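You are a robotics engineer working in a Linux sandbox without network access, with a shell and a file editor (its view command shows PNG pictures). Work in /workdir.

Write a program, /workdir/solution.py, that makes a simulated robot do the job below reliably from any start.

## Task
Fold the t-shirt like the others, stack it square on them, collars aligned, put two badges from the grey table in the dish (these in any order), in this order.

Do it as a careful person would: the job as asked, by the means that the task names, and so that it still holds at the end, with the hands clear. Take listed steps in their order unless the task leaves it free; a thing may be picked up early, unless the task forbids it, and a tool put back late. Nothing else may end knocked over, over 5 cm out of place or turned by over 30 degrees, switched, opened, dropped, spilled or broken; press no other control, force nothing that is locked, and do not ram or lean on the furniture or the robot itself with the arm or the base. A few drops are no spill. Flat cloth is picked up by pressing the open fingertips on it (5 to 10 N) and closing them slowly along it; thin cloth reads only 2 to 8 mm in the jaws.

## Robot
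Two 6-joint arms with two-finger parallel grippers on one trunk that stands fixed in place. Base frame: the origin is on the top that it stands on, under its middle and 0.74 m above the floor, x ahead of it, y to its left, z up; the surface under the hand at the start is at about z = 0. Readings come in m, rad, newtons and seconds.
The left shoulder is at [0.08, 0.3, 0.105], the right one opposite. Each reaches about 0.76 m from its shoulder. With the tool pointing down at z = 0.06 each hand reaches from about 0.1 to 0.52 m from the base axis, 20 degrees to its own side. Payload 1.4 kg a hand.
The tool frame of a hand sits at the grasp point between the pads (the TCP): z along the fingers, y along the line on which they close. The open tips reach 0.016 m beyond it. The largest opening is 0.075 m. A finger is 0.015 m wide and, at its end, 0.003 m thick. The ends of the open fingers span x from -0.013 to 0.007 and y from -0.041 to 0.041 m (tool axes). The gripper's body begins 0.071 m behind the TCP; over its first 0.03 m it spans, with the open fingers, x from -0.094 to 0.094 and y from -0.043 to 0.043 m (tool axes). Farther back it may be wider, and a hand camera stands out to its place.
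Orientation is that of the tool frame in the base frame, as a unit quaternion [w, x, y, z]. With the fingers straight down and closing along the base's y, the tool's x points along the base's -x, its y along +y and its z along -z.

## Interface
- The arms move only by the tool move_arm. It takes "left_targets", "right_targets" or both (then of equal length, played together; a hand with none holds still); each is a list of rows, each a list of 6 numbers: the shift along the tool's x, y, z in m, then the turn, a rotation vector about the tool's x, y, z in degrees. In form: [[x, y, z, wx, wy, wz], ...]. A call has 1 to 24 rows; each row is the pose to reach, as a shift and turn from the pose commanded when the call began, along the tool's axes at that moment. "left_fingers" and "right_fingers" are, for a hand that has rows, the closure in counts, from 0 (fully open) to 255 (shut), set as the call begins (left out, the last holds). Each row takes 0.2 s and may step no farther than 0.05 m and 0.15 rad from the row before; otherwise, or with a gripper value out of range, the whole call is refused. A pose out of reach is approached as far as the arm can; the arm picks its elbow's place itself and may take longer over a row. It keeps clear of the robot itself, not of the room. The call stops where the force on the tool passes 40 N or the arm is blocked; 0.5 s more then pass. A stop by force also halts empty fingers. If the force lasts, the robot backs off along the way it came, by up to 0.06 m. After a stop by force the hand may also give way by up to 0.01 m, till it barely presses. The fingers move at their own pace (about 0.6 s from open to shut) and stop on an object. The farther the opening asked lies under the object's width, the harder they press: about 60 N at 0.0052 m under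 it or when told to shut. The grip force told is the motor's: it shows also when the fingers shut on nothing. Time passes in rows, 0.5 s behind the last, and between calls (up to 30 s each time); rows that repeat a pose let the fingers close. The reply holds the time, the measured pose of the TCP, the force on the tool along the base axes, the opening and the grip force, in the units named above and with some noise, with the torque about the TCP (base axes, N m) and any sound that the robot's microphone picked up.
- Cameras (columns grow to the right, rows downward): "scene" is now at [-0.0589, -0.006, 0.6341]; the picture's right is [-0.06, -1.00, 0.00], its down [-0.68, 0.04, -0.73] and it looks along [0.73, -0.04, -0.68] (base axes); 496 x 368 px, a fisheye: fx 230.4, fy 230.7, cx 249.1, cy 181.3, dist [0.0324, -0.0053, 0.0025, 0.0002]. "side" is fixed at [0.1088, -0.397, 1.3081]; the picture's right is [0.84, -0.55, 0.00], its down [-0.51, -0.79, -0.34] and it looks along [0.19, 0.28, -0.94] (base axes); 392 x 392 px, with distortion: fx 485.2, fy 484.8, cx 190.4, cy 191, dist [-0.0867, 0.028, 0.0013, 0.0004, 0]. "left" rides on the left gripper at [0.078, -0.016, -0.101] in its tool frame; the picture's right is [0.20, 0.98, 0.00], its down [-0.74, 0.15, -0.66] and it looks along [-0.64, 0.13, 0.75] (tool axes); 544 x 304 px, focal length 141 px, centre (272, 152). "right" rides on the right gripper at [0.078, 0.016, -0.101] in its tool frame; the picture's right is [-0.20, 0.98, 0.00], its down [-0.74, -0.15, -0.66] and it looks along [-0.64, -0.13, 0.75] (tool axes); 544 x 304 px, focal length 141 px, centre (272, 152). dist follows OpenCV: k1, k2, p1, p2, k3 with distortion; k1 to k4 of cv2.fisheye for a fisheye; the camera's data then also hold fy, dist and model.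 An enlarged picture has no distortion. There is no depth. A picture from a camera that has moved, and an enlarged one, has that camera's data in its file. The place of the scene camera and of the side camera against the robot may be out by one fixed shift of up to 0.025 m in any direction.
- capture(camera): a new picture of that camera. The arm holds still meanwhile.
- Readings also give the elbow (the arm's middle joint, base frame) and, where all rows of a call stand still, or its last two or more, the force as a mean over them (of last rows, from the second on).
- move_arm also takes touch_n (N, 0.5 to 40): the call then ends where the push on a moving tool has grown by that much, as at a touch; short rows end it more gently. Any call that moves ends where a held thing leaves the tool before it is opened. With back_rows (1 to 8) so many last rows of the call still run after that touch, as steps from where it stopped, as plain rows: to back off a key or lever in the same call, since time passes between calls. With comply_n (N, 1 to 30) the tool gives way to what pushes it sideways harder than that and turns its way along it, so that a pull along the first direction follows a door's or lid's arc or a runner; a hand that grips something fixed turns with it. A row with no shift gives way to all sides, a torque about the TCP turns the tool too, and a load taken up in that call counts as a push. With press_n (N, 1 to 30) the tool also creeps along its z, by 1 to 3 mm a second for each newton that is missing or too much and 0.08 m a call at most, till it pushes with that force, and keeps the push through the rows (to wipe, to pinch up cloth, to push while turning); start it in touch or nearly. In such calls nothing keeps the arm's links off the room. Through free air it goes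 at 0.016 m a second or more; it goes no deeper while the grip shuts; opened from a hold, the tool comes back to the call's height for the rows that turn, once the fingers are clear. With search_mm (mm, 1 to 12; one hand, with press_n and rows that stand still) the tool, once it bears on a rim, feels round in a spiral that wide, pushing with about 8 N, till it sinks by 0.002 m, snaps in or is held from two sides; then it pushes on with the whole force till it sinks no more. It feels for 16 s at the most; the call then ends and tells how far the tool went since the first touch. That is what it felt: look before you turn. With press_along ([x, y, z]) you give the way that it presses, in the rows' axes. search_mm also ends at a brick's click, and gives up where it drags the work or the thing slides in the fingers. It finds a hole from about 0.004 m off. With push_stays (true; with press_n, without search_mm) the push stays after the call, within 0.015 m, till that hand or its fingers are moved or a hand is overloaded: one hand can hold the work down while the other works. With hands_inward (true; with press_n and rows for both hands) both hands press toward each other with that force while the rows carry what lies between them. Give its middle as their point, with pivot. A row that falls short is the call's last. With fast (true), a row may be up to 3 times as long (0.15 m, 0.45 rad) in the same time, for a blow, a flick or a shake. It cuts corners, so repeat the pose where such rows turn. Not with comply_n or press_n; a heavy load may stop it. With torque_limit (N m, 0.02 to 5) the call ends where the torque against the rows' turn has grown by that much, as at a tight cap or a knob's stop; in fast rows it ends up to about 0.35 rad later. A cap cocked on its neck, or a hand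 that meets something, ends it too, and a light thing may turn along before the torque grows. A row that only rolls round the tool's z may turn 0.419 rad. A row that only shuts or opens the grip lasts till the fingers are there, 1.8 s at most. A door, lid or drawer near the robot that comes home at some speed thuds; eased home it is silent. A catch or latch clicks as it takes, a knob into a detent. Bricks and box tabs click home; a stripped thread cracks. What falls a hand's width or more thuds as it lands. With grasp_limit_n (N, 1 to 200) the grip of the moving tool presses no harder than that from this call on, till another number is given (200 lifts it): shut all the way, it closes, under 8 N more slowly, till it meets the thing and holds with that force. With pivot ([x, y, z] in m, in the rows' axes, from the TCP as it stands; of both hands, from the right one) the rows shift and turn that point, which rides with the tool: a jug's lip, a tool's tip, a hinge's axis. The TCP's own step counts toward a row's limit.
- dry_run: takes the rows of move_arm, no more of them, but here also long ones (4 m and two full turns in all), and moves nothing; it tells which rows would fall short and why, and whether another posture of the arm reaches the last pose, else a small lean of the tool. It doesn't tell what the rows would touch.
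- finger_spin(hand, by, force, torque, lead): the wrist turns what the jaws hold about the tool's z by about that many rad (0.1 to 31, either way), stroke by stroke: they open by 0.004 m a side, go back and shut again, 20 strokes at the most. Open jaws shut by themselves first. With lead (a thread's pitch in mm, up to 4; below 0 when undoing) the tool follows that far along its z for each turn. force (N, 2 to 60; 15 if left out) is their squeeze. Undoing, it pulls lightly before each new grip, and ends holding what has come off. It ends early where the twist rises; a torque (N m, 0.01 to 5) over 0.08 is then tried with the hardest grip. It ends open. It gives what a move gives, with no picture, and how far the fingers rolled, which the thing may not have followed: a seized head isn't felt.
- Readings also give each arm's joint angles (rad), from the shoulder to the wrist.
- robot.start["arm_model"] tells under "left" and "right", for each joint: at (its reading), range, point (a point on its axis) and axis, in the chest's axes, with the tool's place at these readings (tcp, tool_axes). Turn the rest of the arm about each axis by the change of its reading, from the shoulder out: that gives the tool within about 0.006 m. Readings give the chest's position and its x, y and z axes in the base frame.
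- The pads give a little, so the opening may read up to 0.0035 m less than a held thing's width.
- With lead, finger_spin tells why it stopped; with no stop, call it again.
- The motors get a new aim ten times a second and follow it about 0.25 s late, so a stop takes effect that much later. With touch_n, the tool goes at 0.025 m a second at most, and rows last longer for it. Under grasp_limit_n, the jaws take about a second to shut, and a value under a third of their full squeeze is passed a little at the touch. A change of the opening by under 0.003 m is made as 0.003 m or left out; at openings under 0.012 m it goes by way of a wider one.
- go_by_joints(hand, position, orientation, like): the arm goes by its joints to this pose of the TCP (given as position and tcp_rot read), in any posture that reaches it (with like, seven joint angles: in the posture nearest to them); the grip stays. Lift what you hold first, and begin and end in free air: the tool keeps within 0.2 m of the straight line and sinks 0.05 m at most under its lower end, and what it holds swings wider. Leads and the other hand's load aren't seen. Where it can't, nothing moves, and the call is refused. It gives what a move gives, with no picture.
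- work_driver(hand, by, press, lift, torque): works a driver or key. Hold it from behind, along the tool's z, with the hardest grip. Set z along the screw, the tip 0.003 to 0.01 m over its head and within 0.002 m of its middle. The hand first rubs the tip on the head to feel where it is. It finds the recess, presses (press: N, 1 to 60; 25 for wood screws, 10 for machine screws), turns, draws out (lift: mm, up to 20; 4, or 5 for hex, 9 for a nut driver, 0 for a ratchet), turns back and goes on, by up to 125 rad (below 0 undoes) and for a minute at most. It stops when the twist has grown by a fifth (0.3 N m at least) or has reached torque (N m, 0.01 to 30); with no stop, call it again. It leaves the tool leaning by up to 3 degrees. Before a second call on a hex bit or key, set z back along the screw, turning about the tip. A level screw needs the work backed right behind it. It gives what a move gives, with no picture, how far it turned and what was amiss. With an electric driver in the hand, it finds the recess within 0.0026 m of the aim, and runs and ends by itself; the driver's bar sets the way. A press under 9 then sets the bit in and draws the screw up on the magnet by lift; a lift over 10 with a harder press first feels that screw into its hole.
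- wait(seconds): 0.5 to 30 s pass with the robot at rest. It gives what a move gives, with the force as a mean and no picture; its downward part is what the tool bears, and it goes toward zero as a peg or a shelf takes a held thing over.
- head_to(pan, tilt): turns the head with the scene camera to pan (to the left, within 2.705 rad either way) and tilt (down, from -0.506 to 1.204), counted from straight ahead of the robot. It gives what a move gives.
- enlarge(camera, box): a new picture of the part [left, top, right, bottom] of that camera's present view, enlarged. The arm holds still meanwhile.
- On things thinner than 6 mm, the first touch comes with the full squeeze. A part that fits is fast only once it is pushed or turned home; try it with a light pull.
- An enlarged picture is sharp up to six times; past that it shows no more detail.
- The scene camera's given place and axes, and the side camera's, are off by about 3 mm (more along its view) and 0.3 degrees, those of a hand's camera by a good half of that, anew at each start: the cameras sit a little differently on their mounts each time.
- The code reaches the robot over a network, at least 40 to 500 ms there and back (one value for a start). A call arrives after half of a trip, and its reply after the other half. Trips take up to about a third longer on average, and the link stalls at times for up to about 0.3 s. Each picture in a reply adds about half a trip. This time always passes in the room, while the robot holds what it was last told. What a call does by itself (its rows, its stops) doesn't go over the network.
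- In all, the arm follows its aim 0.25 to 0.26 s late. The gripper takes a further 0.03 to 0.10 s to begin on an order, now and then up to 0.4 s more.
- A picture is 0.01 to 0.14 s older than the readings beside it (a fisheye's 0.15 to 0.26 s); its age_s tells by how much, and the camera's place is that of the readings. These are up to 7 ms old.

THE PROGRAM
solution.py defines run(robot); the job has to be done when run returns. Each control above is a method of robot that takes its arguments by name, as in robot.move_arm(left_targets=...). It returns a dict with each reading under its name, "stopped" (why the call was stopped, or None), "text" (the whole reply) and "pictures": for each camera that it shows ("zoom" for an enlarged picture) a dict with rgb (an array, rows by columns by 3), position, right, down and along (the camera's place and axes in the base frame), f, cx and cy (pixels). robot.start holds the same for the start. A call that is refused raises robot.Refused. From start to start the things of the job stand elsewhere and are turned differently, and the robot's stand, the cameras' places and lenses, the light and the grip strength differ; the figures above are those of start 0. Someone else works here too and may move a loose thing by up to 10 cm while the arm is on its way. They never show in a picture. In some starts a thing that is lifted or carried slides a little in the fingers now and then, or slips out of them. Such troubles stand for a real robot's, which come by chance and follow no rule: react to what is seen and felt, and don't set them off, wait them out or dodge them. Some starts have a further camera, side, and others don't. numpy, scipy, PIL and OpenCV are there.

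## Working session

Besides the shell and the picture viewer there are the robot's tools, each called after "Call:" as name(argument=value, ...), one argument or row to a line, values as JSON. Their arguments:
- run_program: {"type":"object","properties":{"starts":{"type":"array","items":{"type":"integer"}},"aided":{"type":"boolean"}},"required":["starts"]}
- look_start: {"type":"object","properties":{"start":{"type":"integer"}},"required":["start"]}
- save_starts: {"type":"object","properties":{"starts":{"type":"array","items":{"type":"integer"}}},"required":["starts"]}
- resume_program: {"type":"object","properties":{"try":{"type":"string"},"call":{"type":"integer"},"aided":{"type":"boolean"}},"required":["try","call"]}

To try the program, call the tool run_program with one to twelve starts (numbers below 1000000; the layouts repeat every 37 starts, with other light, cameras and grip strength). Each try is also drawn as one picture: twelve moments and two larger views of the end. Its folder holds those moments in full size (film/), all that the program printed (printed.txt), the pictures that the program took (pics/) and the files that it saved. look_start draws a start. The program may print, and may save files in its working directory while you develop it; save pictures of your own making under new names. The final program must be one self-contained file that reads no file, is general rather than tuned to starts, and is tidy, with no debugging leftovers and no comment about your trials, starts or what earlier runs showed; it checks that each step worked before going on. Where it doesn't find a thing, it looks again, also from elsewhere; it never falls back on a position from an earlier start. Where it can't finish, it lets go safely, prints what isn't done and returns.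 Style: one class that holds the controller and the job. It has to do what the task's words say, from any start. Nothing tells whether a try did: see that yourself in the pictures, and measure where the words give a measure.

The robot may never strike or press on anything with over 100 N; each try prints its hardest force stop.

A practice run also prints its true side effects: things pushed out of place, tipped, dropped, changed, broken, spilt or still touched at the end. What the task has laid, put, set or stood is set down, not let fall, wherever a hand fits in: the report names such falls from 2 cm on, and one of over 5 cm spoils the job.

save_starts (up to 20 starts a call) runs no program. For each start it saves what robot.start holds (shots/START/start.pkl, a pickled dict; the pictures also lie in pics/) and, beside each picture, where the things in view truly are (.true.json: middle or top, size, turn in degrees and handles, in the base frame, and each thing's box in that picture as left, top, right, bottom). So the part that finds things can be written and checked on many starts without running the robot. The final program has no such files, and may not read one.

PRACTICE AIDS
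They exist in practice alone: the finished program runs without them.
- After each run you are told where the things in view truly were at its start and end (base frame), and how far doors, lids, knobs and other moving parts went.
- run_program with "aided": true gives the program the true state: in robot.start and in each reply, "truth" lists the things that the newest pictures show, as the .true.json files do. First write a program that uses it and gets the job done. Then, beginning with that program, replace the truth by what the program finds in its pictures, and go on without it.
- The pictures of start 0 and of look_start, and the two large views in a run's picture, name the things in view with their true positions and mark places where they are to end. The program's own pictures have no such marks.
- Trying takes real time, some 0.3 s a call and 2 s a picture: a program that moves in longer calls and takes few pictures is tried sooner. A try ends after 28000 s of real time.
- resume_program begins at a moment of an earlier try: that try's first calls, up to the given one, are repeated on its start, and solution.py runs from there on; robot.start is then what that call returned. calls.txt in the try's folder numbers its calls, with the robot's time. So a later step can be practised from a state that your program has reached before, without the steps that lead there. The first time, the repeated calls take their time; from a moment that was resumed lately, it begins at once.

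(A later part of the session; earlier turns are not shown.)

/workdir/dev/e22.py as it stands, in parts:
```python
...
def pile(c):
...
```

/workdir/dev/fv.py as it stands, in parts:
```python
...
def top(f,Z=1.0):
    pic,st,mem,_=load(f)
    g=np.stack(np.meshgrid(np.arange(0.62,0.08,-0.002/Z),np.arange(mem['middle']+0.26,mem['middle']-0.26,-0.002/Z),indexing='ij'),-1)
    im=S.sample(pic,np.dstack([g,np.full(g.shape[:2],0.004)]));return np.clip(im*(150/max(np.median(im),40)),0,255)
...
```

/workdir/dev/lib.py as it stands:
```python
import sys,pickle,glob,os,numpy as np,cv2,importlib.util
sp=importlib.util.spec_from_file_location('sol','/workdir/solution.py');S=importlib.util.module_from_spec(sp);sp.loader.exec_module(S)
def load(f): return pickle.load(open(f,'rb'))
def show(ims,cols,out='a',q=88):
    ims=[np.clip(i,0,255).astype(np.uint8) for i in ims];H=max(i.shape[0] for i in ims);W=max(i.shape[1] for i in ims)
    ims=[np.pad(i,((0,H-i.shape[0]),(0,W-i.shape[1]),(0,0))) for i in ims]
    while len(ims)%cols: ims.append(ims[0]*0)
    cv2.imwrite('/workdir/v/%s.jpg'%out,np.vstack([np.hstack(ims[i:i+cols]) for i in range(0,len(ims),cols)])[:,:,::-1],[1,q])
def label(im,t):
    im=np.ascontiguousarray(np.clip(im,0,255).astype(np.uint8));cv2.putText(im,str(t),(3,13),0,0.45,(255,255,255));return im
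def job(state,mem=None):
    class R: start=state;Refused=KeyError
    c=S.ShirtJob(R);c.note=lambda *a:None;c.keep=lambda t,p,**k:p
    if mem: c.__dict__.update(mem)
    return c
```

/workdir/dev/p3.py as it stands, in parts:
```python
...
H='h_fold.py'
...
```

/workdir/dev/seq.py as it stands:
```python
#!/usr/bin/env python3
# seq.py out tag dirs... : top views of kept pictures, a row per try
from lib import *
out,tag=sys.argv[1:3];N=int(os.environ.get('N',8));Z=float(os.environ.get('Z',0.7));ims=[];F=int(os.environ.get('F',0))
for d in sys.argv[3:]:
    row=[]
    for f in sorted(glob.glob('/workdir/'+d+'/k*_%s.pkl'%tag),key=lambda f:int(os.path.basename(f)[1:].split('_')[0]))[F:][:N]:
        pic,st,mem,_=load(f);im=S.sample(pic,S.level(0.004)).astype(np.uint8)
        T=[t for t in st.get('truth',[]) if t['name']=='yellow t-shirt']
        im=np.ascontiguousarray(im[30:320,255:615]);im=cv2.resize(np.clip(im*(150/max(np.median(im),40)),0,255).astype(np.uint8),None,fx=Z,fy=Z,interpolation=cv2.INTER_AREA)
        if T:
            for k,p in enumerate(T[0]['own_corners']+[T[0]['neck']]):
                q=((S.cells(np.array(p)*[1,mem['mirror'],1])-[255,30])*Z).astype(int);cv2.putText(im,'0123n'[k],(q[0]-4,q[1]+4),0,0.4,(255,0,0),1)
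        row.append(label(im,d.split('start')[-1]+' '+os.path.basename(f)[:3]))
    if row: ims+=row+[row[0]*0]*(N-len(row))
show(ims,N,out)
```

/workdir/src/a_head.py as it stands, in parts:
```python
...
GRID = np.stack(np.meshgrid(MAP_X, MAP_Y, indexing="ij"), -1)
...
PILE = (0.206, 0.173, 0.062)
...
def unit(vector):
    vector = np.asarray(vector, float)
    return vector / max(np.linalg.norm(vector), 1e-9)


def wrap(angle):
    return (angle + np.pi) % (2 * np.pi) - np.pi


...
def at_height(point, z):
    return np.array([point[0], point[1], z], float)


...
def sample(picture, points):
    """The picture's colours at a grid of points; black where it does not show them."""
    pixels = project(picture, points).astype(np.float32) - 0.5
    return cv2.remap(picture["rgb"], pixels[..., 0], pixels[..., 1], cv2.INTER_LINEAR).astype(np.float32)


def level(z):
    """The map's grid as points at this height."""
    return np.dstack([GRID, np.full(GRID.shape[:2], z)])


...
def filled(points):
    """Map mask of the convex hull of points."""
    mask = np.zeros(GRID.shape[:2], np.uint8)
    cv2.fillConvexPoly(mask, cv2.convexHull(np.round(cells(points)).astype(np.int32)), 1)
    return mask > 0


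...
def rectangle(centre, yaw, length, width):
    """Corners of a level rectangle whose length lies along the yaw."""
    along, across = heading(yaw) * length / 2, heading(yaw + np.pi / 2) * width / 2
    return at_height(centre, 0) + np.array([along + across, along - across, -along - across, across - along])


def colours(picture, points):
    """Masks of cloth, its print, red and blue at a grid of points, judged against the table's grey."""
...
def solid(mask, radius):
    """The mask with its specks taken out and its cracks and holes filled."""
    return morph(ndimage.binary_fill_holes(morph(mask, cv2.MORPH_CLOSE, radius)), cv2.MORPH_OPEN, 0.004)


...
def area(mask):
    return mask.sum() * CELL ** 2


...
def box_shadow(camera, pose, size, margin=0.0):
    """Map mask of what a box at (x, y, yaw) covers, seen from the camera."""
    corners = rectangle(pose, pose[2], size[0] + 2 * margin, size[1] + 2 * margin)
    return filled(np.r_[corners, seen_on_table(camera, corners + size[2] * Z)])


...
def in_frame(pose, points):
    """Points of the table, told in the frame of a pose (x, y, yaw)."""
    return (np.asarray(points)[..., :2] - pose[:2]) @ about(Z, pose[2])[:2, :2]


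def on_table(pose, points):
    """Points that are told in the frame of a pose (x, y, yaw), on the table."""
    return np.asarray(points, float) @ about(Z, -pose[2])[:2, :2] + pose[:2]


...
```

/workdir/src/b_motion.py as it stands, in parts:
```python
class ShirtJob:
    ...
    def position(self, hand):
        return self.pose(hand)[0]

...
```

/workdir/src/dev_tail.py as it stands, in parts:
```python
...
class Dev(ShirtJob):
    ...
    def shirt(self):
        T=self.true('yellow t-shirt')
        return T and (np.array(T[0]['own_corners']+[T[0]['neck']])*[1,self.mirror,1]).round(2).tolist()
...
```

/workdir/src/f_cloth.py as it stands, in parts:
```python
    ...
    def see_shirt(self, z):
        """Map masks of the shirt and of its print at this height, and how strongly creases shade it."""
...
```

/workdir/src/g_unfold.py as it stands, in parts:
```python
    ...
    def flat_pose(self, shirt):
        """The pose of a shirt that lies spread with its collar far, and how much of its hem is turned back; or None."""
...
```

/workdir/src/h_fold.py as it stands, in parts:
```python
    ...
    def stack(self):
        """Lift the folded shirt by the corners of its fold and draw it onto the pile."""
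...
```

```bash
cd /workdir/dev; cat > sv.py <<'E'
# sv.py out run starts: top view of the final stack from the hand camera, with the true outline of the pile; and the head's view
from lib import *
out,run=sys.argv[1:3];ims=[]
for s in sys.argv[3:]:
    d='/workdir/runs/%s_start%s/'%(run,s)
    key=lambda f:int(os.path.basename(f)[1:].split('_')[0])
    fs=sorted(glob.glob(d+'k*top.pkl'),key=key)
    if not fs: continue
    pic,st,mem,_=load(fs[0]);m=mem['mirror']
    T=sorted([t for t in st['truth'] if t['name']=='folded yellow t-shirt'],key=lambda t:t['centre'][2])
    pose=mem['pile']
    if T:
        t=T[-1];pose=np.array([t['centre'][0],m*t['centre'][1],m*np.radians(t['yaw']-90)])
        if abs(S.wrap(pose[2]-mem['pile'][2]))>1.5: pose[2]+=np.pi
    g=np.stack(np.meshgrid(np.arange(0.16,-0.16,-0.001),np.arange(0.15,-0.15,-0.001),indexing='ij'),-1)
    im=S.sample(pic,np.dstack([S.on_table(pose,g),np.full(g.shape[:2],0.072)]))
    im=label(im*min(2,170/np.median(im[100:200,100:200,0])),s+' '+str(len(T)))
    cv2.rectangle(im,(150-94,160-114),(150+94,160+114),(255,0,0))
    for t in st['truth']:
        if t['name']=='yellow t-shirt':
            for p in t['own_corners']+[t['neck']]:
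                u,v=S.in_frame(pose,np.array(p)*[1,m,1]);cv2.circle(im,(int(150-v*1000),int(160-u*1000)),3,(0,0,255),-1)
    ims.append(im)
    im=load(sorted(glob.glob(d+'k*stack.pkl'),key=key)[-1])[0]['rgb'];h,w=im.shape[:2];im=im[h//7:-h//7,w//6:-w//6]
    ims.append(cv2.resize(im*(150/max(np.median(im),40)),(300,320),interpolation=cv2.INTER_AREA))
show(ims,6,out)
E
A="16 32 36 0 2 3 5 6 7 18 20 21"; python3 sv.py b 062 $A;  python3 fv.py a 062 $A; for s in $A; do echo == $s; grep -E "package|stacked|FAIL|trouble|unfolded" ../runs/062_start$s/log.txt | cut -c1-170 | sed -e 's/\[\[.*//' -e 's/\[(.*//' | awk '!(/package/ && p++==1)'; done
```

```text
== 16
[  418| 3051|243] unfolded 243
[  536| 3822|305] package [0.355, 0.027, -0.08] 0.23 0.188 fill 0.973 bulge 0.004 letters 0.125 -0.015 0.024 0.003 0.003 
[  620| 4073|345] stacked 0.0 [-0.006, 0.013, -0.043] [0.379, 0.276, 0.097] 
== 32
[  371| 2986|230] unfolded 230
[  471| 3675|294] package [0.331, 0.004, 0.05] 0.233 0.22 fill 0.884 bulge 0.035 letters 0.104 -0.03 0.191 0.003 0.003 
[  471| 3675|294] FAIL fold_and_stack the shirt is not folded neatly
== 36
[  390| 2568|283] unfolded 283
[  477| 3179|345] package [0.369, -0.014, -0.02] 0.222 0.189 fill 0.968 bulge 0.002 letters 0.128 -0.015 0.122 0.003 0.003 
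[  558| 3587|387] stacked 0.0 [-0.01, -0.001, -0.023] [0.394, 0.267, 0.066] 
== 0
[  312| 2425|198] unfolded 198
[  405| 3140|260] package [0.37, -0.0, -0.03] 0.23 0.182 fill 0.959 bulge 0.008 letters 0.12 -0.003 0.011 0.003 0.003 
[  481| 3635|293] stacked 0.0 [-0.011, 0.002, -0.032] [0.397, 0.239, 0.027] 
== 2
[  257| 2108|159] unfolded 159
[  371| 2769|231] package [0.383, -0.045, 0.06] 0.228 0.182 fill 0.988 bulge 0.006 letters 0.123 -0.019 0.057 0.004 0.003 
[  471| 3254|284] stacked 0.0 [-0.006, 0.006, 0.032] [0.383, 0.244, 0.199] 
== 3
[  206| 1567|159] unfolded 159
[  296| 2267|222] package [0.381, 0.014, 0.0] 0.231 0.184 fill 0.948 bulge 0.014 letters 0.118 -0.005 0.002 0.003 0.003 
[  397| 2644|275] stacked 0.0 [-0.01, 0.006, -0.179] [0.394, 0.266, -0.061] 
[  397| 2644|275] FAIL stack the shirt does not lie square on the pile
[  403| 2653|282] FAIL stack the shirt was not found
[  407| 2658|287] FAIL fold_and_stack the shirt was not found
== 5
[  497| 4015|331] trouble the arm stopped: stopped in row 8 (left hand): the held thing left the tool; the commanded pose is now the measured one
[  604| 4427|397] unfolded 397
[  691| 4727|459] package [0.348, 0.094, -0.02] 0.23 0.184 fill 0.972 bulge 0.007 letters 0.122 0.004 0.085 0.003 0.003 
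[  765| 4905|495] stacked 0.0 [0.001, 0.019, -0.261] [0.392, 0.34, -0.096] 
[  765| 4905|495] FAIL stack the shirt does not lie square on the pile
[  772| 4911|502] FAIL stack the shirt was not found
[  777| 4914|507] FAIL fold_and_stack the shirt was not found
== 6
[  326| 2516|204] unfolded 204
[  417| 3174|266] package [0.338, -0.056, 0.0] 0.22 0.196 fill 0.952 bulge 0.006 letters 0.109 -0.002 0.004 0.003 0.003 
[  500| 3625|312] stacked 0.0 [-0.009, 0.007, -0.021] [0.406, 0.264, 0.018] 
== 7
[  258| 1463|150] unfolded 150
[  394| 2413|221] package [0.325, 0.047, -0.1] 0.226 0.185 fill 0.978 bulge 0.007 letters 0.121 -0.009 0.102 0.003 0.003 
[  466| 2778|253] stacked 0.0 [-0.008, 0.001, 0.014] [0.383, 0.294, 0.02] 
== 18
[  230| 1980|167] unfolded 167
[  344| 2774|238] package [0.31, -0.035, 0.03] 0.212 0.18 fill 0.968 bulge 0.01 letters 0.12 -0.001 -0.065 0.002 0.003 
[  447| 3333|287] stacked 0.0 [-0.013, -0.003, 0.169] [0.382, 0.243, 0.077] 
[  447| 3333|287] FAIL stack the shirt does not lie square on the pile
[  454| 3344|294] FAIL stack the shirt was not found
[  459| 3351|299] FAIL fold_and_stack the shirt was not found
== 20
[  200| 1197|134] unfolded 134
[  318| 2321|205] package [0.309, -0.044, 0.09] 0.225 0.169 fill 0.957 bulge 0.007 letters 0.12 0.004 -0.085 0.003 0.003 
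[  424| 2786|258] stacked 0.0 [-0.01, 0.005, 0.06] [0.387, 0.237, 0.155] 
== 21
[  470| 3547|293] unfolded 293
[  582| 4086|360] package [0.403, 0.047, -0.1] 0.236 0.193 fill 0.946 bulge 0.011 letters 0.121 -0.006 0.026 0.003 0.003 
[  716| 4386|420] stacked 0.0 [-0.01, 0.008, 0.25] [0.409, 0.299, 0.092] 
[  716| 4386|420] FAIL stack the shirt does not lie square on the pile
[  724| 4393|427] FAIL stack the shirt was not found
[  729| 4397|432] FAIL fold_and_stack the shirt was not found
```

View /workdir/v/b.jpg

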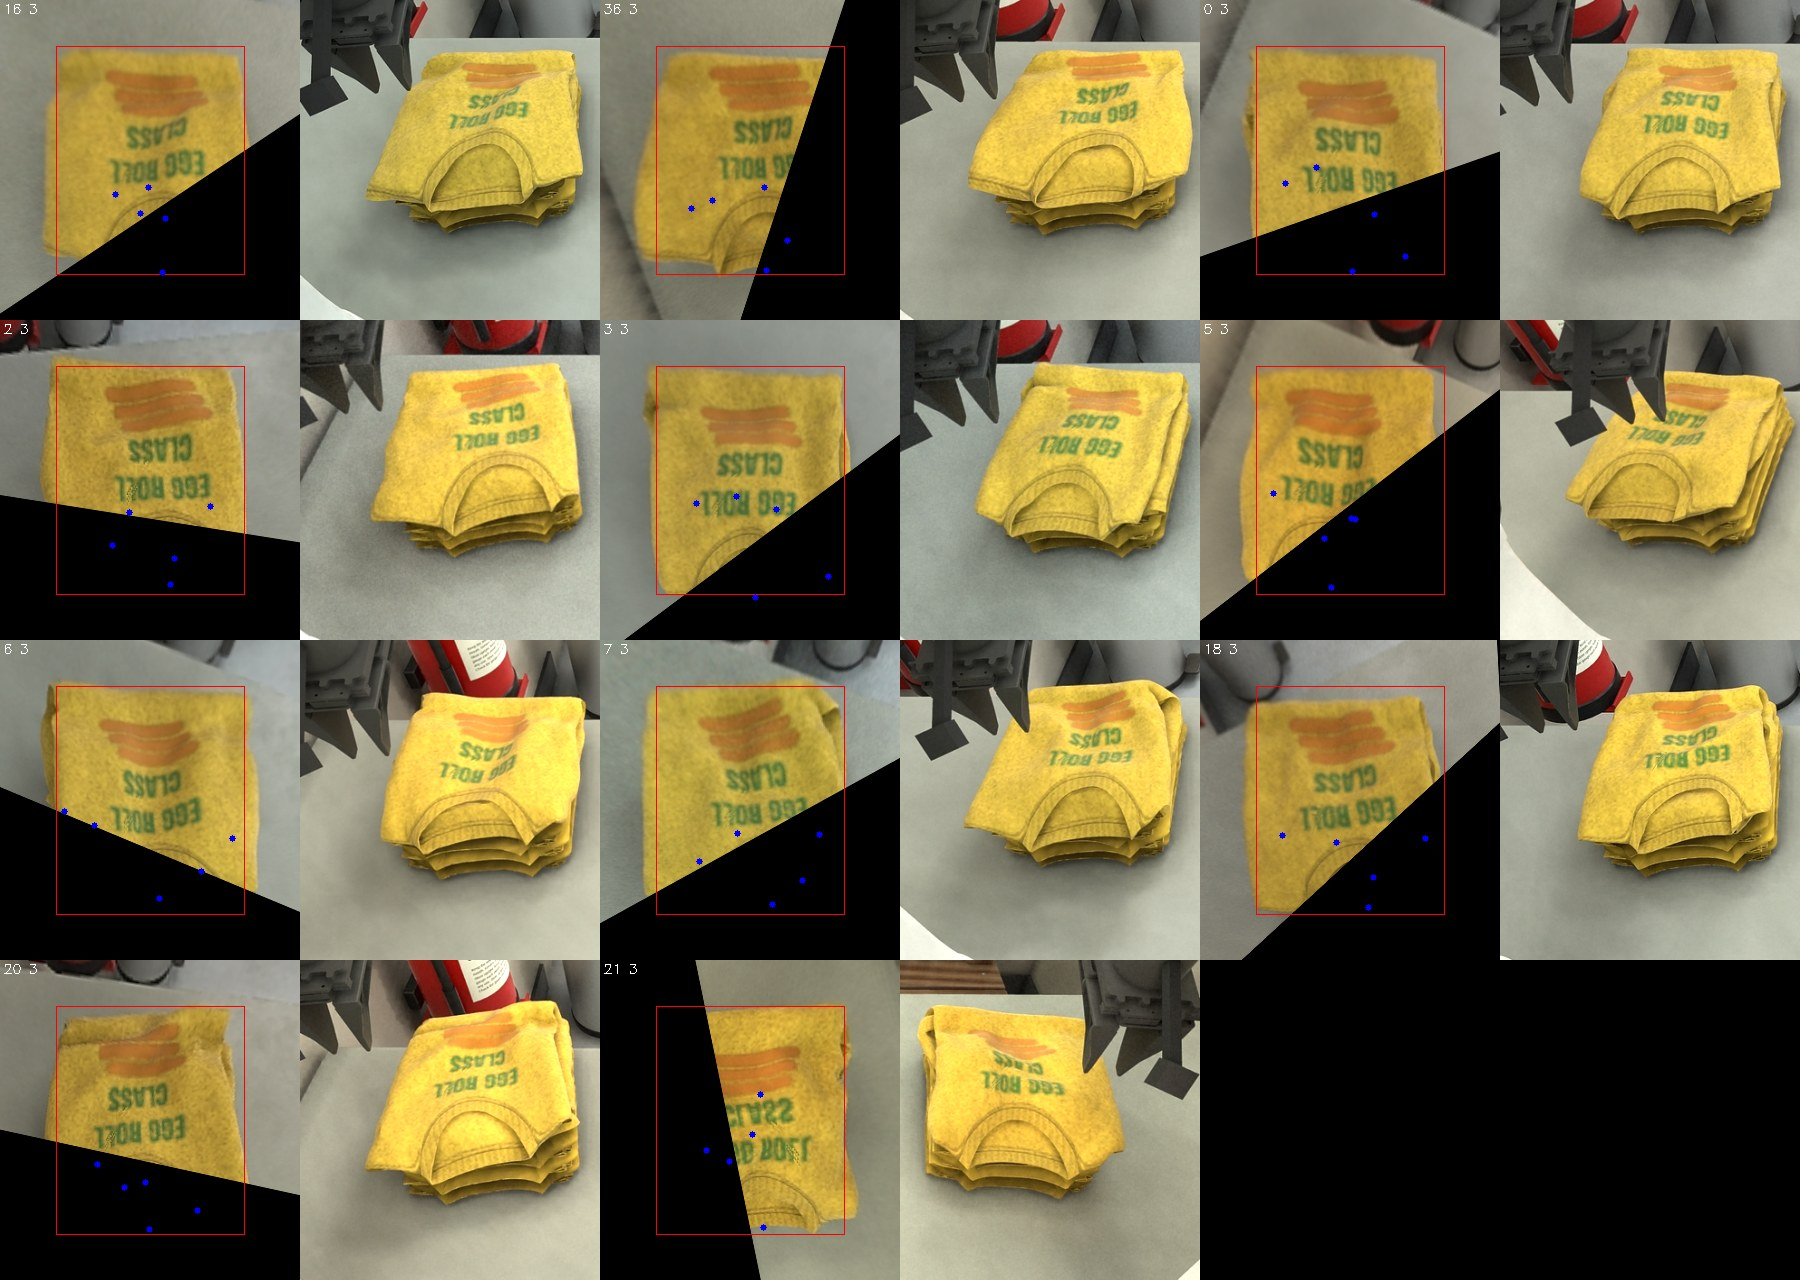

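View /workdir/v/a.jpg

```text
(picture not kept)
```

```bash
cd /workdir/dev; python3 - <<'E'
from lib import *
f=glob.glob('../runs/062_start6/k*top.pkl')[0]
pic,st,mem,_=load(f)
for t in st['truth']: print(t)
print({k:v for k,v in pic.items() if k!='rgb'},pic['rgb'].shape)
E
grep -E "seen|flat|tucked|pair" ../runs/062_start32/log.txt | grep -v pile | cut -c1-130 | tail -22
```

```text
{'name': 'yellow t-shirt', 'centre': [0.327, 0.249, 0.077], 'corners': [[0.197, 0.292, 0.066], [0.267, 0.122, 0.091], [0.449, 0.191, 0.075], [0.378, 0.379, 0.077]], 'top_z': 0.101, 'own_corners': [[0.275, 0.17, 0.093], [0.278, 0.287, 0.081], [0.279, 0.32, 0.074], [0.317, 0.154, 0.077]], 'lies_open': 0.3, 'neck': [0.234, 0.199, 0.065]}
{'name': 'badge', 'centre': [0.119, -0.504, 0.012], 'size': [0.054, 0.034, 0.016], 'yaw': 55.0, 'tilt': 0, 'foot_top_z': [0.004, 0.02]}
{'name': 'badge dish', 'top': [0.145, -0.516, 0.004], 'size': [0.124, 0.104], 'yaw': -31.0}
{'name': 'badge', 'centre': [0.164, -0.529, 0.012], 'size': [0.054, 0.034, 0.016], 'yaw': 60.0, 'tilt': 0, 'foot_top_z': [0.004, 0.02]}
{'name': 'folded yellow t-shirt', 'centre': [0.322, 0.245, 0.052], 'size': [0.189, 0.229, 0.021], 'yaw': 112.0, 'tilt': 0, 'foot_top_z': [0.042, 0.062]}
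{'name': 'folded yellow t-shirt', 'centre': [0.32, 0.247, 0.031], 'size': [0.189, 0.229, 0.021], 'yaw': 113.0, 'tilt': 0, 'foot_top_z': [0.018, 0.043]}
{'name': 'folded yellow t-shirt', 'centre': [0.32, 0.245, 0.01], 'size': [0.189, 0.229, 0.021], 'yaw': 111.0, 'tilt': 0, 'foot_top_z': [-0.002, 0.022]}
{'name': 'dish', 'centre': [0.145, -0.516, 0.015], 'size': [0.13, 0.11, 0.03], 'yaw': -31.0, 'tilt': 0, 'foot_top_z': [0.0, 0.03]}
{'position': array([0.21300895, 0.2479659 , 0.31633601]), 'right': array([ 0.02927507,  0.99697834, -0.071964  ]), 'down': array([0.47542787, 0.04941075, 0.87835268]), 'along': array([ 0.87928345, -0.05995437, -0.47267635]), 'f': 166.8, 'cx': 223.0, 'cy': 179.4, 'age_s': 0.028} (304, 544, 3)
[  121|  196| 94] seen 0.031 0.001 0.001 0.09099999815225601
[  152|  508|106] seen 0.039 0.0 0.0 0.06499999761581421
[  152|  509|107] pair [0.425, 0.061, 2.867] [0.266, -0.242, -0.853] new left True 107
[  182| 1060|122] seen 0.049 0.0 0.0 0.0689999982714653
[  182| 1061|123] pair [0.205, 0.158, 2.973] [0.389, -0.069, 1.159] new right True 123
[  217| 1667|138] seen 0.089 0.0 0.0 0.023000000044703484
[  217| 1675|142] pair [0.449, 0.105, 4.521] [0.178, 0.159, 4.521] hem False 142
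[  217| 1676|143] pair [0.178, 0.159, 4.521] [0.449, 0.105, 4.521] hem True 143
[  250| 2016|162] seen 0.054 0.0 0.0 0.08699999749660492
[  250| 2017|163] pair [0.478, -0.017, -1.522] [0.195, -0.033, -1.522] hem True 163
[  287| 2360|179] flat? [0.079, 0.029, -0.08] 0.062 0.988 0.0
[  287| 2360|179] tucked 34.88
[  310| 2508|191] flat? [0.155, -0.149, 0.785] 0.019 0.833 0.0
[  310| 2508|191] tucked None
[  310| 2508|191] seen 0.087 0.0 0.0 0.0860000029206276
[  310| 2509|192] pair [0.419, 0.21, 3.424] [0.491, -0.038, 3.424] hem True 192
[  341| 2716|211] seen 0.064 0.0 0.0 0.06300000101327896
[  341| 2717|212] pair [0.477, -0.005, -1.522] [0.203, -0.021, -1.522] hem True 212
[  371| 2986|230] flat? [0.108, -0.01, 0.057] 0.027 1.0 0.0
[  371| 2986|230] tucked 11.6
[  371| 2986|230] seen 0.118 0.0 0.0 0.035999998450279236
```

```bash
cd /workdir/dev; cat > tv.py <<'E'
# tv.py runs... : the true corners of the stacked shirt in the frame of the pile's top shirt (mm)
from lib import *
key=lambda f:int(os.path.basename(f)[1:].split('_')[0])
R=[]
for run in sys.argv[1:]:
  for d in sorted(glob.glob('/workdir/runs/%s_start*/'%run)):
    for f in sorted(glob.glob(d+'k*.pkl'),key=key)[::-1]:
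        pic,st,mem,_=load(f);m=mem['mirror']
        if not mem['stacked']: break
        T=sorted([t for t in st['truth'] if t['name']=='folded yellow t-shirt'],key=lambda t:t['centre'][2]);H=[t for t in st['truth'] if t['name']=='yellow t-shirt']
        if len(T)<3 or not H: continue
        t=T[-1];pose=np.array([t['centre'][0],m*t['centre'][1],m*np.radians(t['yaw']-90)])
        if abs(S.wrap(pose[2]-mem['pile'][2]))>1.5: pose[2]+=np.pi
        h=H[0];P=S.in_frame(pose,np.array(h['corners']+[h['neck'],h['centre']])*[1,m,1])*1000
        C=P[:4];C=np.array([C[np.argmax(C@w)] for w in([1,1],[1,-1],[-1,1],[-1,-1])])
        row=np.r_[C.ravel(),P[4:].ravel(),h['top_z']*1000];R.append(row)
        print('%-12s'%d.split('/')[-2],'FL %4d %4d FR %4d %4d NL %4d %4d NR %4d %4d neck %4d %3d mid %3d %3d top %d'%tuple(row));break
print('%-12s'%'mean','FL %4d %4d FR %4d %4d NL %4d %4d NR %4d %4d neck %4d %3d mid %3d %3d top %d'%tuple(np.mean(R,0)))
print('%-12s'%'sd','FL %4d %4d FR %4d %4d NL %4d %4d NR %4d %4d neck %4d %3d mid %3d %3d top %d'%tuple(np.std(R,0)))
E
python3 tv.py 061 062
```

```text
061_start15  FL   85   91 FR   93  -91 NL -108   72 NR  -97 -110 neck -117  -5 mid  -1  -3 top 104
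061_start17  FL   97   98 FR   94  -94 NL  -90  114 NR  -92  -94 neck -109 -10 mid   3   5 top 97
061_start19  FL  100   86 FR   90 -111 NL  -97  109 NR  -93  -92 neck -107  13 mid   2  -3 top 100
061_start23  FL   83   96 FR   89  -87 NL  -98  114 NR  -91  -98 neck -109   8 mid  -7   2 top 99
061_start24  FL   95   92 FR  100  -79 NL -100   83 NR  -90  -98 neck -102  -2 mid   6   0 top 101
061_start28  FL   83   94 FR   94  -81 NL -108   90 NR -103  -95 neck -114 -16 mid  -5   0 top 103
061_start30  FL   87  107 FR   96  -89 NL -104   88 NR  -91 -110 neck -111   3 mid   0  -1 top 101
061_start31  FL   89   89 FR   91  -92 NL  -89  106 NR  -89 -101 neck -109  12 mid  -1   0 top 101
061_start33  FL   91   92 FR   92  -86 NL  -95   97 NR  -89 -108 neck -107   3 mid   0   1 top 102
061_start35  FL   94   88 FR   94  -95 NL -101  104 NR  -85 -112 neck -112   0 mid   0   0 top 96
062_start0   FL   98   95 FR   98  -78 NL -106   82 NR  -95 -110 neck -111  -2 mid   1   0 top 97
062_start16  FL   93   86 FR   98  -87 NL  -92  113 NR  -86 -114 neck -112 -12 mid   0   1 top 105
062_start18  FL   89   93 FR   89  -78 NL -106   88 NR  -89  -98 neck -107 -18 mid  -1   1 top 100
062_start2   FL   97   88 FR   96  -79 NL  -80  114 NR -100  -94 neck -104 -20 mid   4   5 top 100
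062_start20  FL   93   86 FR   95  -74 NL -100  114 NR  -86  -88 neck -109   0 mid   0   9 top 101
062_start21  FL   96  112 FR  109  -82 NL  -97   96 NR  -95  -99 neck -107 -13 mid   9   6 top 105
062_start3   FL  102   93 FR   90  -91 NL -108   84 NR  -89 -106 neck -117  -5 mid   2   0 top 96
062_start36  FL   99   82 FR   94  -93 NL  -98   96 NR  -92 -103 neck -110 -16 mid   0  -5 top 100
062_start5   FL   98   90 FR   97  -83 NL  -99   94 NR  -93  -86 neck -107  18 mid   6   7 top 101
062_start6   FL  102  103 FR   97  -97 NL  -98   90 NR  -97  -93 neck  -98  -9 mid   6   1 top 101
062_start7   FL   97   95 FR   93  -82 NL  -97  105 NR  -96  -90 neck -104 -22 mid   3   1 top 103
mean         FL   94   93 FR   95  -87 NL  -99   98 NR  -92 -100 neck -109  -4 mid   1   1 top 100
sd           FL    5    7 FR    4    8 NL    6   12 NR    4    8 neck    4  11 mid   3   3 top 2
```

```bash
cd /workdir/dev; cat > t1.py <<'E'
from lib import *
import re,ast
key=lambda f:int(os.path.basename(f)[1:].split('_')[0])
R=[]
for run in sys.argv[1:]:
  for d in sorted(glob.glob('/workdir/runs/%s_start*/'%run)):
    log=open(d+'log.txt').read()
    if 'stacked' not in log: continue
    prof=ast.literal_eval(re.findall(r'profile (\[\[.*?\]\])',log)[-1])
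    T=lambda key:[float(m) for m in re.findall(r'\[ *(\d+)\|[^\]]*\] '+key,log)]
    sh=[load(f) for f in sorted(glob.glob(d+'k*shirt.pkl'),key=key)]
    near=lambda t:min(sh,key=lambda q:abs(q[1]['time_s']-t))
    def corners(st,m):
        h=[t for t in st['truth'] if t['name']=='yellow t-shirt'][0];C=np.array(h['corners'])[:,:2]*[1,m]*1000;c=C-C.mean(0)
        C=np.array([C[np.argmax(c@w)] for w in([1,1],[1,-1],[-1,1],[-1,-1])]);return [np.linalg.norm(C[0]-C[1]),np.linalg.norm(C[2]-C[3]),h['top_z']*1000]
    a=near(T('strip')[-1]);b=near(T('package')[-1]);c=load(sorted(glob.glob(d+'k*stack.pkl'),key=key)[-1])
    row=np.r_[np.ravel(prof[2:])*1000,corners(a[1],a[2]['mirror'])[::2],corners(b[1],a[2]['mirror']),corners(c[1],a[2]['mirror'])];R.append(row)
    F='waist %4d %3d chest %4d %3d shoulder %4d %3d | strip sh %d top %d | pack fold %d sh %d top %d | stack fold %d sh %d top %d'
    print('%-12s'%d.split('/')[-2],F%tuple(row))
print('%-12s'%'mean',F%tuple(np.mean(R,0)));print('%-12s'%'sd',F%tuple(np.std(R,0)))
E
python3 t1.py 061 062
```

```text
061_start15  waist  -85  86 chest  -86  80 shoulder  -90  79 | strip sh 140 top 38 | pack fold 181 sh 164 top 46 | stack fold 184 sh 192 top 105
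061_start17  waist  -92  89 chest  -85  93 shoulder  -77  95 | strip sh 147 top 43 | pack fold 194 sh 176 top 42 | stack fold 195 sh 208 top 97
061_start19  waist  -99  85 chest  -96  87 shoulder  -91  87 | strip sh 132 top 45 | pack fold 198 sh 165 top 44 | stack fold 198 sh 202 top 100
061_start23  waist  -94  78 chest  -95  81 shoulder  -96  81 | strip sh 183 top 43 | pack fold 184 sh 174 top 44 | stack fold 185 sh 226 top 99
061_start24  waist  -84  84 chest  -83  79 shoulder  -87  73 | strip sh 145 top 46 | pack fold 169 sh 166 top 48 | stack fold 173 sh 183 top 101
061_start28  waist  -80  76 chest  -79  76 shoulder  -80  77 | strip sh 156 top 46 | pack fold 174 sh 162 top 48 | stack fold 176 sh 187 top 104
061_start30  waist  -81  98 chest  -80  87 shoulder  -79  88 | strip sh 161 top 40 | pack fold 198 sh 189 top 44 | stack fold 197 sh 201 top 100
061_start31  waist  -90  81 chest  -88  82 shoulder  -88  82 | strip sh 150 top 53 | pack fold 184 sh 178 top 43 | stack fold 183 sh 208 top 101
061_start33  waist  -83  84 chest  -82  92 shoulder  -83  93 | strip sh 178 top 41 | pack fold 181 sh 192 top 46 | stack fold 180 sh 206 top 102
061_start35  waist  -88  85 chest  -90  85 shoulder  -90  86 | strip sh 169 top 41 | pack fold 180 sh 178 top 43 | stack fold 184 sh 219 top 97
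062_start0   waist  -86  88 chest  -82  74 shoulder  -84  75 | strip sh 154 top 39 | pack fold 184 sh 169 top 44 | stack fold 181 sh 193 top 97
062_start16  waist  -82  82 chest  -80  83 shoulder  -81  87 | strip sh 142 top 38 | pack fold 175 sh 179 top 43 | stack fold 173 sh 228 top 106
062_start18  waist  -86  84 chest  -86  85 shoulder  -81  89 | strip sh 166 top 40 | pack fold 170 sh 167 top 46 | stack fold 172 sh 188 top 101
062_start2   waist  -81  81 chest  -81  85 shoulder  -85  89 | strip sh 155 top 41 | pack fold 170 sh 181 top 52 | stack fold 171 sh 210 top 100
062_start20  waist  -84  72 chest  -80  74 shoulder  -76  78 | strip sh 153 top 40 | pack fold 155 sh 161 top 48 | stack fold 159 sh 203 top 102
062_start21  waist  -83  94 chest  -81  89 shoulder  -79  88 | strip sh 167 top 49 | pack fold 198 sh 172 top 45 | stack fold 197 sh 195 top 105
062_start3   waist  -74  88 chest  -71  85 shoulder  -76  83 | strip sh 141 top 41 | pack fold 185 sh 151 top 40 | stack fold 184 sh 192 top 96
062_start36  waist  -82  88 chest  -80  92 shoulder  -79  90 | strip sh 146 top 48 | pack fold 178 sh 176 top 45 | stack fold 175 sh 208 top 99
062_start5   waist  -87  82 chest  -80  80 shoulder  -77  86 | strip sh 161 top 43 | pack fold 174 sh 178 top 44 | stack fold 174 sh 182 top 103
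062_start6   waist  -94  96 chest  -87  91 shoulder  -87  89 | strip sh 159 top 37 | pack fold 197 sh 175 top 46 | stack fold 201 sh 184 top 101
062_start7   waist  -88  84 chest  -89  81 shoulder  -91  78 | strip sh 184 top 44 | pack fold 174 sh 168 top 51 | stack fold 178 sh 196 top 104
mean         waist  -85  85 chest  -83  83 shoulder  -83  84 | strip sh 156 top 42 | pack fold 181 sh 172 top 45 | stack fold 182 sh 200 top 100
sd           waist    5   6 chest    5   5 shoulder    5   5 | strip sh 13 top 3 | pack fold 11 sh 9 top 2 | stack fold 10 sh 13 top 2
```

```bash
cd /workdir/dev; cat > t2.py <<'E'
from lib import *
key=lambda f:int(os.path.basename(f)[1:].split('_')[0])
ims=[]
for a in sys.argv[1:]:
    run,s=a.split(':');d='/workdir/runs/%s_start%s/'%(run,s)
    fs=sorted(glob.glob(d+'k*hang.pkl'),key=key)[-2:]
    for f in fs:
        pic,st,mem,_=load(f);c=job(st,mem)
        l,r=c.position('left'),c.position('right');mid=(l+r)/2;u=S.unit(S.at_height(l-r,0))
        P=mid+np.arange(0.15,-0.15,-0.001)[None,:,None]*u-np.arange(-0.03,0.29,0.001)[:,None,None]*S.Z
        im=S.sample(pic,P);im=label(im*min(2,170/np.median(im[100:200,100:200,0])),a)
        cv2.line(im,(150,0),(150,320),(255,0,0));ims.append(im)
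    im=load(sorted(glob.glob(d+'k*stack.pkl'),key=key)[-1])[0]['rgb'];h,w=im.shape[:2];im=im[h//7:-h//7,w//6:-w//6]
    ims.append(cv2.resize(im*(150/max(np.median(im),40)),(300,320),interpolation=cv2.INTER_AREA))
show(ims,6,'a')
E
python3 t2.py 062:16 061:23 061:35 062:20 062:5 062:6 061:15 062:2
```

```text
(no output)
```

View /workdir/v/a.jpg

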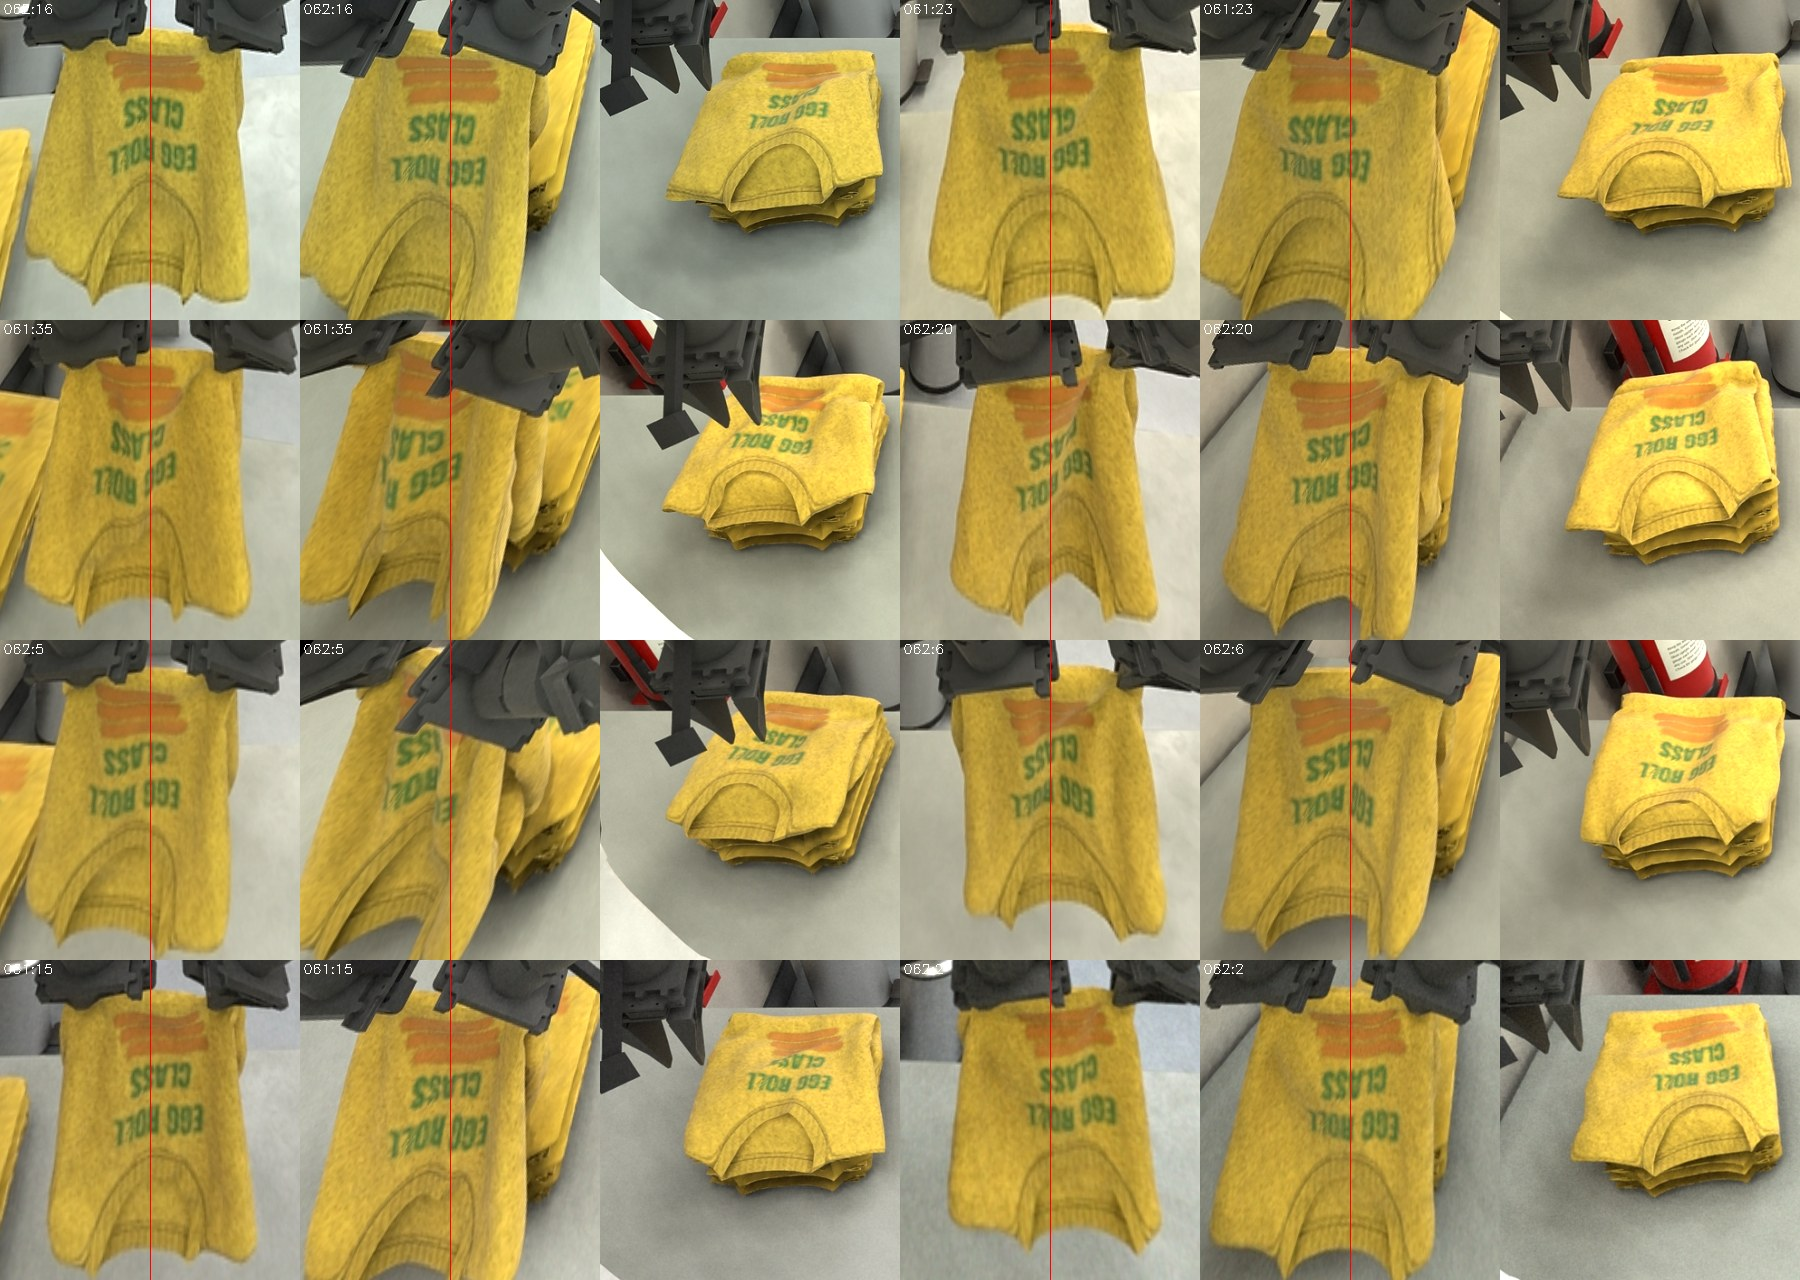

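```bash
cd /workdir/dev; cat > t1.py <<'E'
from lib import *
import re,ast
key=lambda f:int(os.path.basename(f)[1:].split('_')[0])
for run in sys.argv[1:]:
  for d in sorted(glob.glob('/workdir/runs/%s_start*/'%run)):
    log=open(d+'log.txt').read()
    if 'unfolded' not in log: continue
    T=lambda key:[float(m) for m in re.findall(r'\[ *(\d+)\|[^\]]*\] '+key,log)]
    t=T('unfolded')[-1]
    sh=[load(f) for f in sorted(glob.glob(d+'k*shirt.pkl'),key=key)]
    pic,st,mem,_=min(sh,key=lambda q:abs(q[1]['time_s']-t))
    c=job(st,mem);c.close_up=lambda p:pic
    v=c.see_shirt(0.004);pose,turned=c.flat_pose(v['cloth'])
    L=S.in_frame(pose,S.GRID[v['cloth']])
    ac=np.arange(-0.11,0.111,0.01);top=np.array([L[np.abs(L[:,1]-a)<0.003,0].max() for a in ac])
    ref=np.interp(np.abs(ac),[0,0.046,0.25],[0.408,0.42,0.322])
    dev=(top-ref)*1000
    s='%-12s lays %2d far %.3f top %.3f turned %.3f cre %.3f dev mean %4.1f sd %4.1f asym %4.1f'%(d.split('/')[-2],len(re.findall(r'\] seen',log))-1,c.table_far,pose[0]+0.42,turned,v['creases'],dev.mean(),dev.std(),np.abs(dev-dev[::-1]).mean())
    fs=sorted(glob.glob(d+'k*stack.pkl'),key=key)
    if fs:
        pic,st,mem,_=load(fs[-1]);pile=mem['pile'];size=(*S.PILE[:2],S.PILE[2]+S.PACKAGE_HEIGHT)
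        cl=S.solid(S.colours(pic,S.level(0))['cloth'],0.004)&(S.GRID[...,0]<mem['table_far']+0.08)
        s+=' stray '+' '.join('%.1f'%(1e4*S.area(cl&~S.box_shadow(pic['position'],pile,size,S.PILE_MARGIN+m))) for m in(0.005,0.01,0.015,0.02))
        cl=S.solid(S.colours(pic,S.level(0.072))['cloth'],0.004)&S.filled(S.rectangle(pile,pile[2],0.3,0.3));L=S.in_frame(pile,S.GRID[cl])
        s+=' left %.3f far %.3f'%(np.percentile(L[:,1],99.8),np.percentile(L[:,0],99.5))
    print(s)
E
python3 t1.py 061 062
```

```text
061_start15  lays  7 far 0.598 top 0.554 turned 0.006 cre 0.018 dev mean  2.4 sd  3.9 asym  2.6 stray 0.0 0.0 0.0 0.0 left 0.096 far 0.105
061_start17  lays  4 far 0.546 top 0.534 turned -0.012 cre 0.021 dev mean  0.5 sd  4.8 asym  8.2 stray 2.2 0.0 0.0 0.0 left 0.109 far 0.107
061_start19  lays 11 far 0.548 top 0.551 turned -0.013 cre 0.031 dev mean -0.3 sd  2.4 asym  2.7 stray 3.3 0.0 0.0 0.0 left 0.111 far 0.107
061_start23  lays  4 far 0.546 top 0.539 turned 0.007 cre 0.041 dev mean -0.4 sd  1.8 asym  1.6 stray 2.8 0.0 0.0 0.0 left 0.109 far 0.097
061_start24  lays  3 far 0.596 top 0.572 turned -0.014 cre 0.019 dev mean -0.5 sd  3.3 asym  5.0 stray 0.0 0.0 0.0 0.0 left 0.103 far 0.111
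061_start28  lays  9 far 0.594 top 0.538 turned 0.040 cre 0.036 dev mean  2.3 sd  2.7 asym  1.8 stray 0.0 0.0 0.0 0.0 left 0.099 far 0.098
061_start30  lays  9 far 0.544 top 0.539 turned -0.003 cre 0.020 dev mean  1.2 sd  5.5 asym  9.6 stray 0.0 0.0 0.0 0.0 left 0.095 far 0.102
061_start31  lays  3 far 0.546 top 0.528 turned 0.009 cre 0.029 dev mean  0.8 sd  2.5 asym  3.4 stray 0.1 0.0 0.0 0.0 left 0.105 far 0.102
061_start33  lays  4 far 0.592 top 0.582 turned 0.018 cre 0.016 dev mean  0.4 sd  2.8 asym  2.9 stray 0.0 0.0 0.0 0.0 left 0.104 far 0.104
061_start35  lays  6 far 0.544 top 0.551 turned -0.014 cre 0.025 dev mean -0.1 sd  2.4 asym  2.4 stray 0.0 0.0 0.0 0.0 left 0.104 far 0.108
062_start0   lays  7 far 0.596 top 0.557 turned 0.009 cre 0.024 dev mean -0.2 sd  2.1 asym  2.0 stray 0.0 0.0 0.0 0.0 left 0.099 far 0.106
062_start16  lays  7 far 0.594 top 0.543 turned 0.042 cre 0.036 dev mean  1.3 sd  2.5 asym  2.4 stray 0.4 0.0 0.0 0.0 left 0.106 far 0.107
062_start18  lays  5 far 0.496 top 0.525 turned 0.008 cre 0.029 dev mean -9.7 sd 10.1 asym  3.8 stray 0.0 0.0 0.0 0.0 left 0.101 far 0.105
062_start2   lays  5 far 0.596 top 0.604 turned 0.005 cre 0.018 dev mean -3.4 sd  3.0 asym  1.4 stray 4.0 0.5 0.0 0.0 left 0.110 far 0.115
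062_start20  lays  3 far 0.494 top 0.519 turned 0.007 cre 0.020 dev mean -5.7 sd 13.6 asym  4.3 stray 1.1 0.0 0.0 0.0 left 0.107 far 0.112
062_start21  lays  9 far 0.652 top 0.586 turned 0.024 cre 0.058 dev mean  0.6 sd  6.5 asym  9.4 stray 0.0 0.0 0.0 0.0 left 0.103 far 0.116
062_start3   lays  4 far 0.594 top 0.576 turned -0.005 cre 0.014 dev mean  1.5 sd  2.3 asym  1.8 stray 0.0 0.0 0.0 0.0 left 0.101 far 0.109
062_start32  lays  7 far 0.594 top 0.528 turned 0.027 cre 0.036 dev mean  2.6 sd  8.0 asym  7.7
062_start36  lays  7 far 0.596 top 0.563 turned -0.015 cre 0.021 dev mean  1.4 sd  2.4 asym  2.6 stray 1.3 0.0 0.0 0.0 left 0.109 far 0.104
062_start5   lays 15 far 0.546 top 0.530 turned 0.027 cre 0.050 dev mean  1.9 sd  2.8 asym  3.8 stray 0.0 0.0 0.0 0.0 left 0.105 far 0.111
062_start6   lays  6 far 0.544 top 0.530 turned 0.001 cre 0.018 dev mean -0.4 sd  6.9 asym 11.7 stray 0.0 0.0 0.0 0.0 left 0.104 far 0.112
062_start7   lays  3 far 0.544 top 0.530 turned 0.031 cre 0.042 dev mean  2.0 sd  3.2 asym  4.6 stray 0.0 0.0 0.0 0.0 left 0.106 far 0.114
```

```bash
cd /workdir/dev; N=17 Z=0.34 python3 seq.py a shirt ../runs/062_start5 ../runs/061_start19 ../runs/061_start28 ../runs/061_start30 ../runs/062_start21 ../runs/062_start36 ../runs/062_start0 ../runs/062_start16; for r in 062_start5 061_start19 061_start28 061_start30 062_start21; do echo $r; grep -E "pair.*True|trouble|sideways|\] spread|tucked [0-9]" ../runs/$r/log.txt | sed -E 's/^\[[^]]*\] //; s/pair \[.*\] //; s/ True [0-9]+//; s/spread.*/SPREAD/; s/sideways.*/SWAP/' | cut -c1-40 | tr '\n' ','; echo; done
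```

```text
062_start5
new left,new right,new left,sleeves,hem,SWAP,hem,hem,SWAP,hem,tucked 29.08,SPREAD,new left,new left,new right,hem,tucked 31.56,trouble the arm stopped: stopped in row ,tucked 22.96,SPREAD,tucked 47.4,sleeves,hem,tucked 22.04,SPREAD,tucked 6.24,
061_start19
new left,new right,new right,new left,new right,new left,new right,new left,hem,tucked 7.68,
061_start28
new left,hem,new left,hem,tucked 28.24,SPREAD,tucked 23.8,SPREAD,tucked 10.44,sleeves,hem,tucked 17.44,SPREAD,tucked 14.36,SPREAD,sleeves,hem,tucked 15.12,SPREAD,tucked 0.0,
061_start30
new left,new right,new left,new right,hem,SWAP,hem,tucked 14.84,SPREAD,tucked 18.68,SPREAD,tucked 6.4,sleeves,hem,tucked 5.28,
062_start21
new left,new right,hem,hem,tucked 13.44,SPREAD,tucked 9.28,sleeves,hem,tucked 33.72,SPREAD,tucked 23.68,SPREAD,tucked 10.36,sleeves,hem,tucked 16.4,SPREAD,tucked 5.32,Traceback (most recent call last):
  File "/workdir/dev/seq.py", line 16, in <module>
    show(ims,N,out)
    ~~~~^^^^^^^^^^^
  File "/workdir/dev/lib.py", line 5, in show
    ims=[np.clip(i,0,255).astype(np.uint8) for i in ims];H=max(i.shape[0] for i in ims);W=max(i.shape[1] for i in ims)
                                                           ~~~^^^^^^^^^^^^^^^^^^^^^^^^^
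ValueError: max() iterable argument is empty
```

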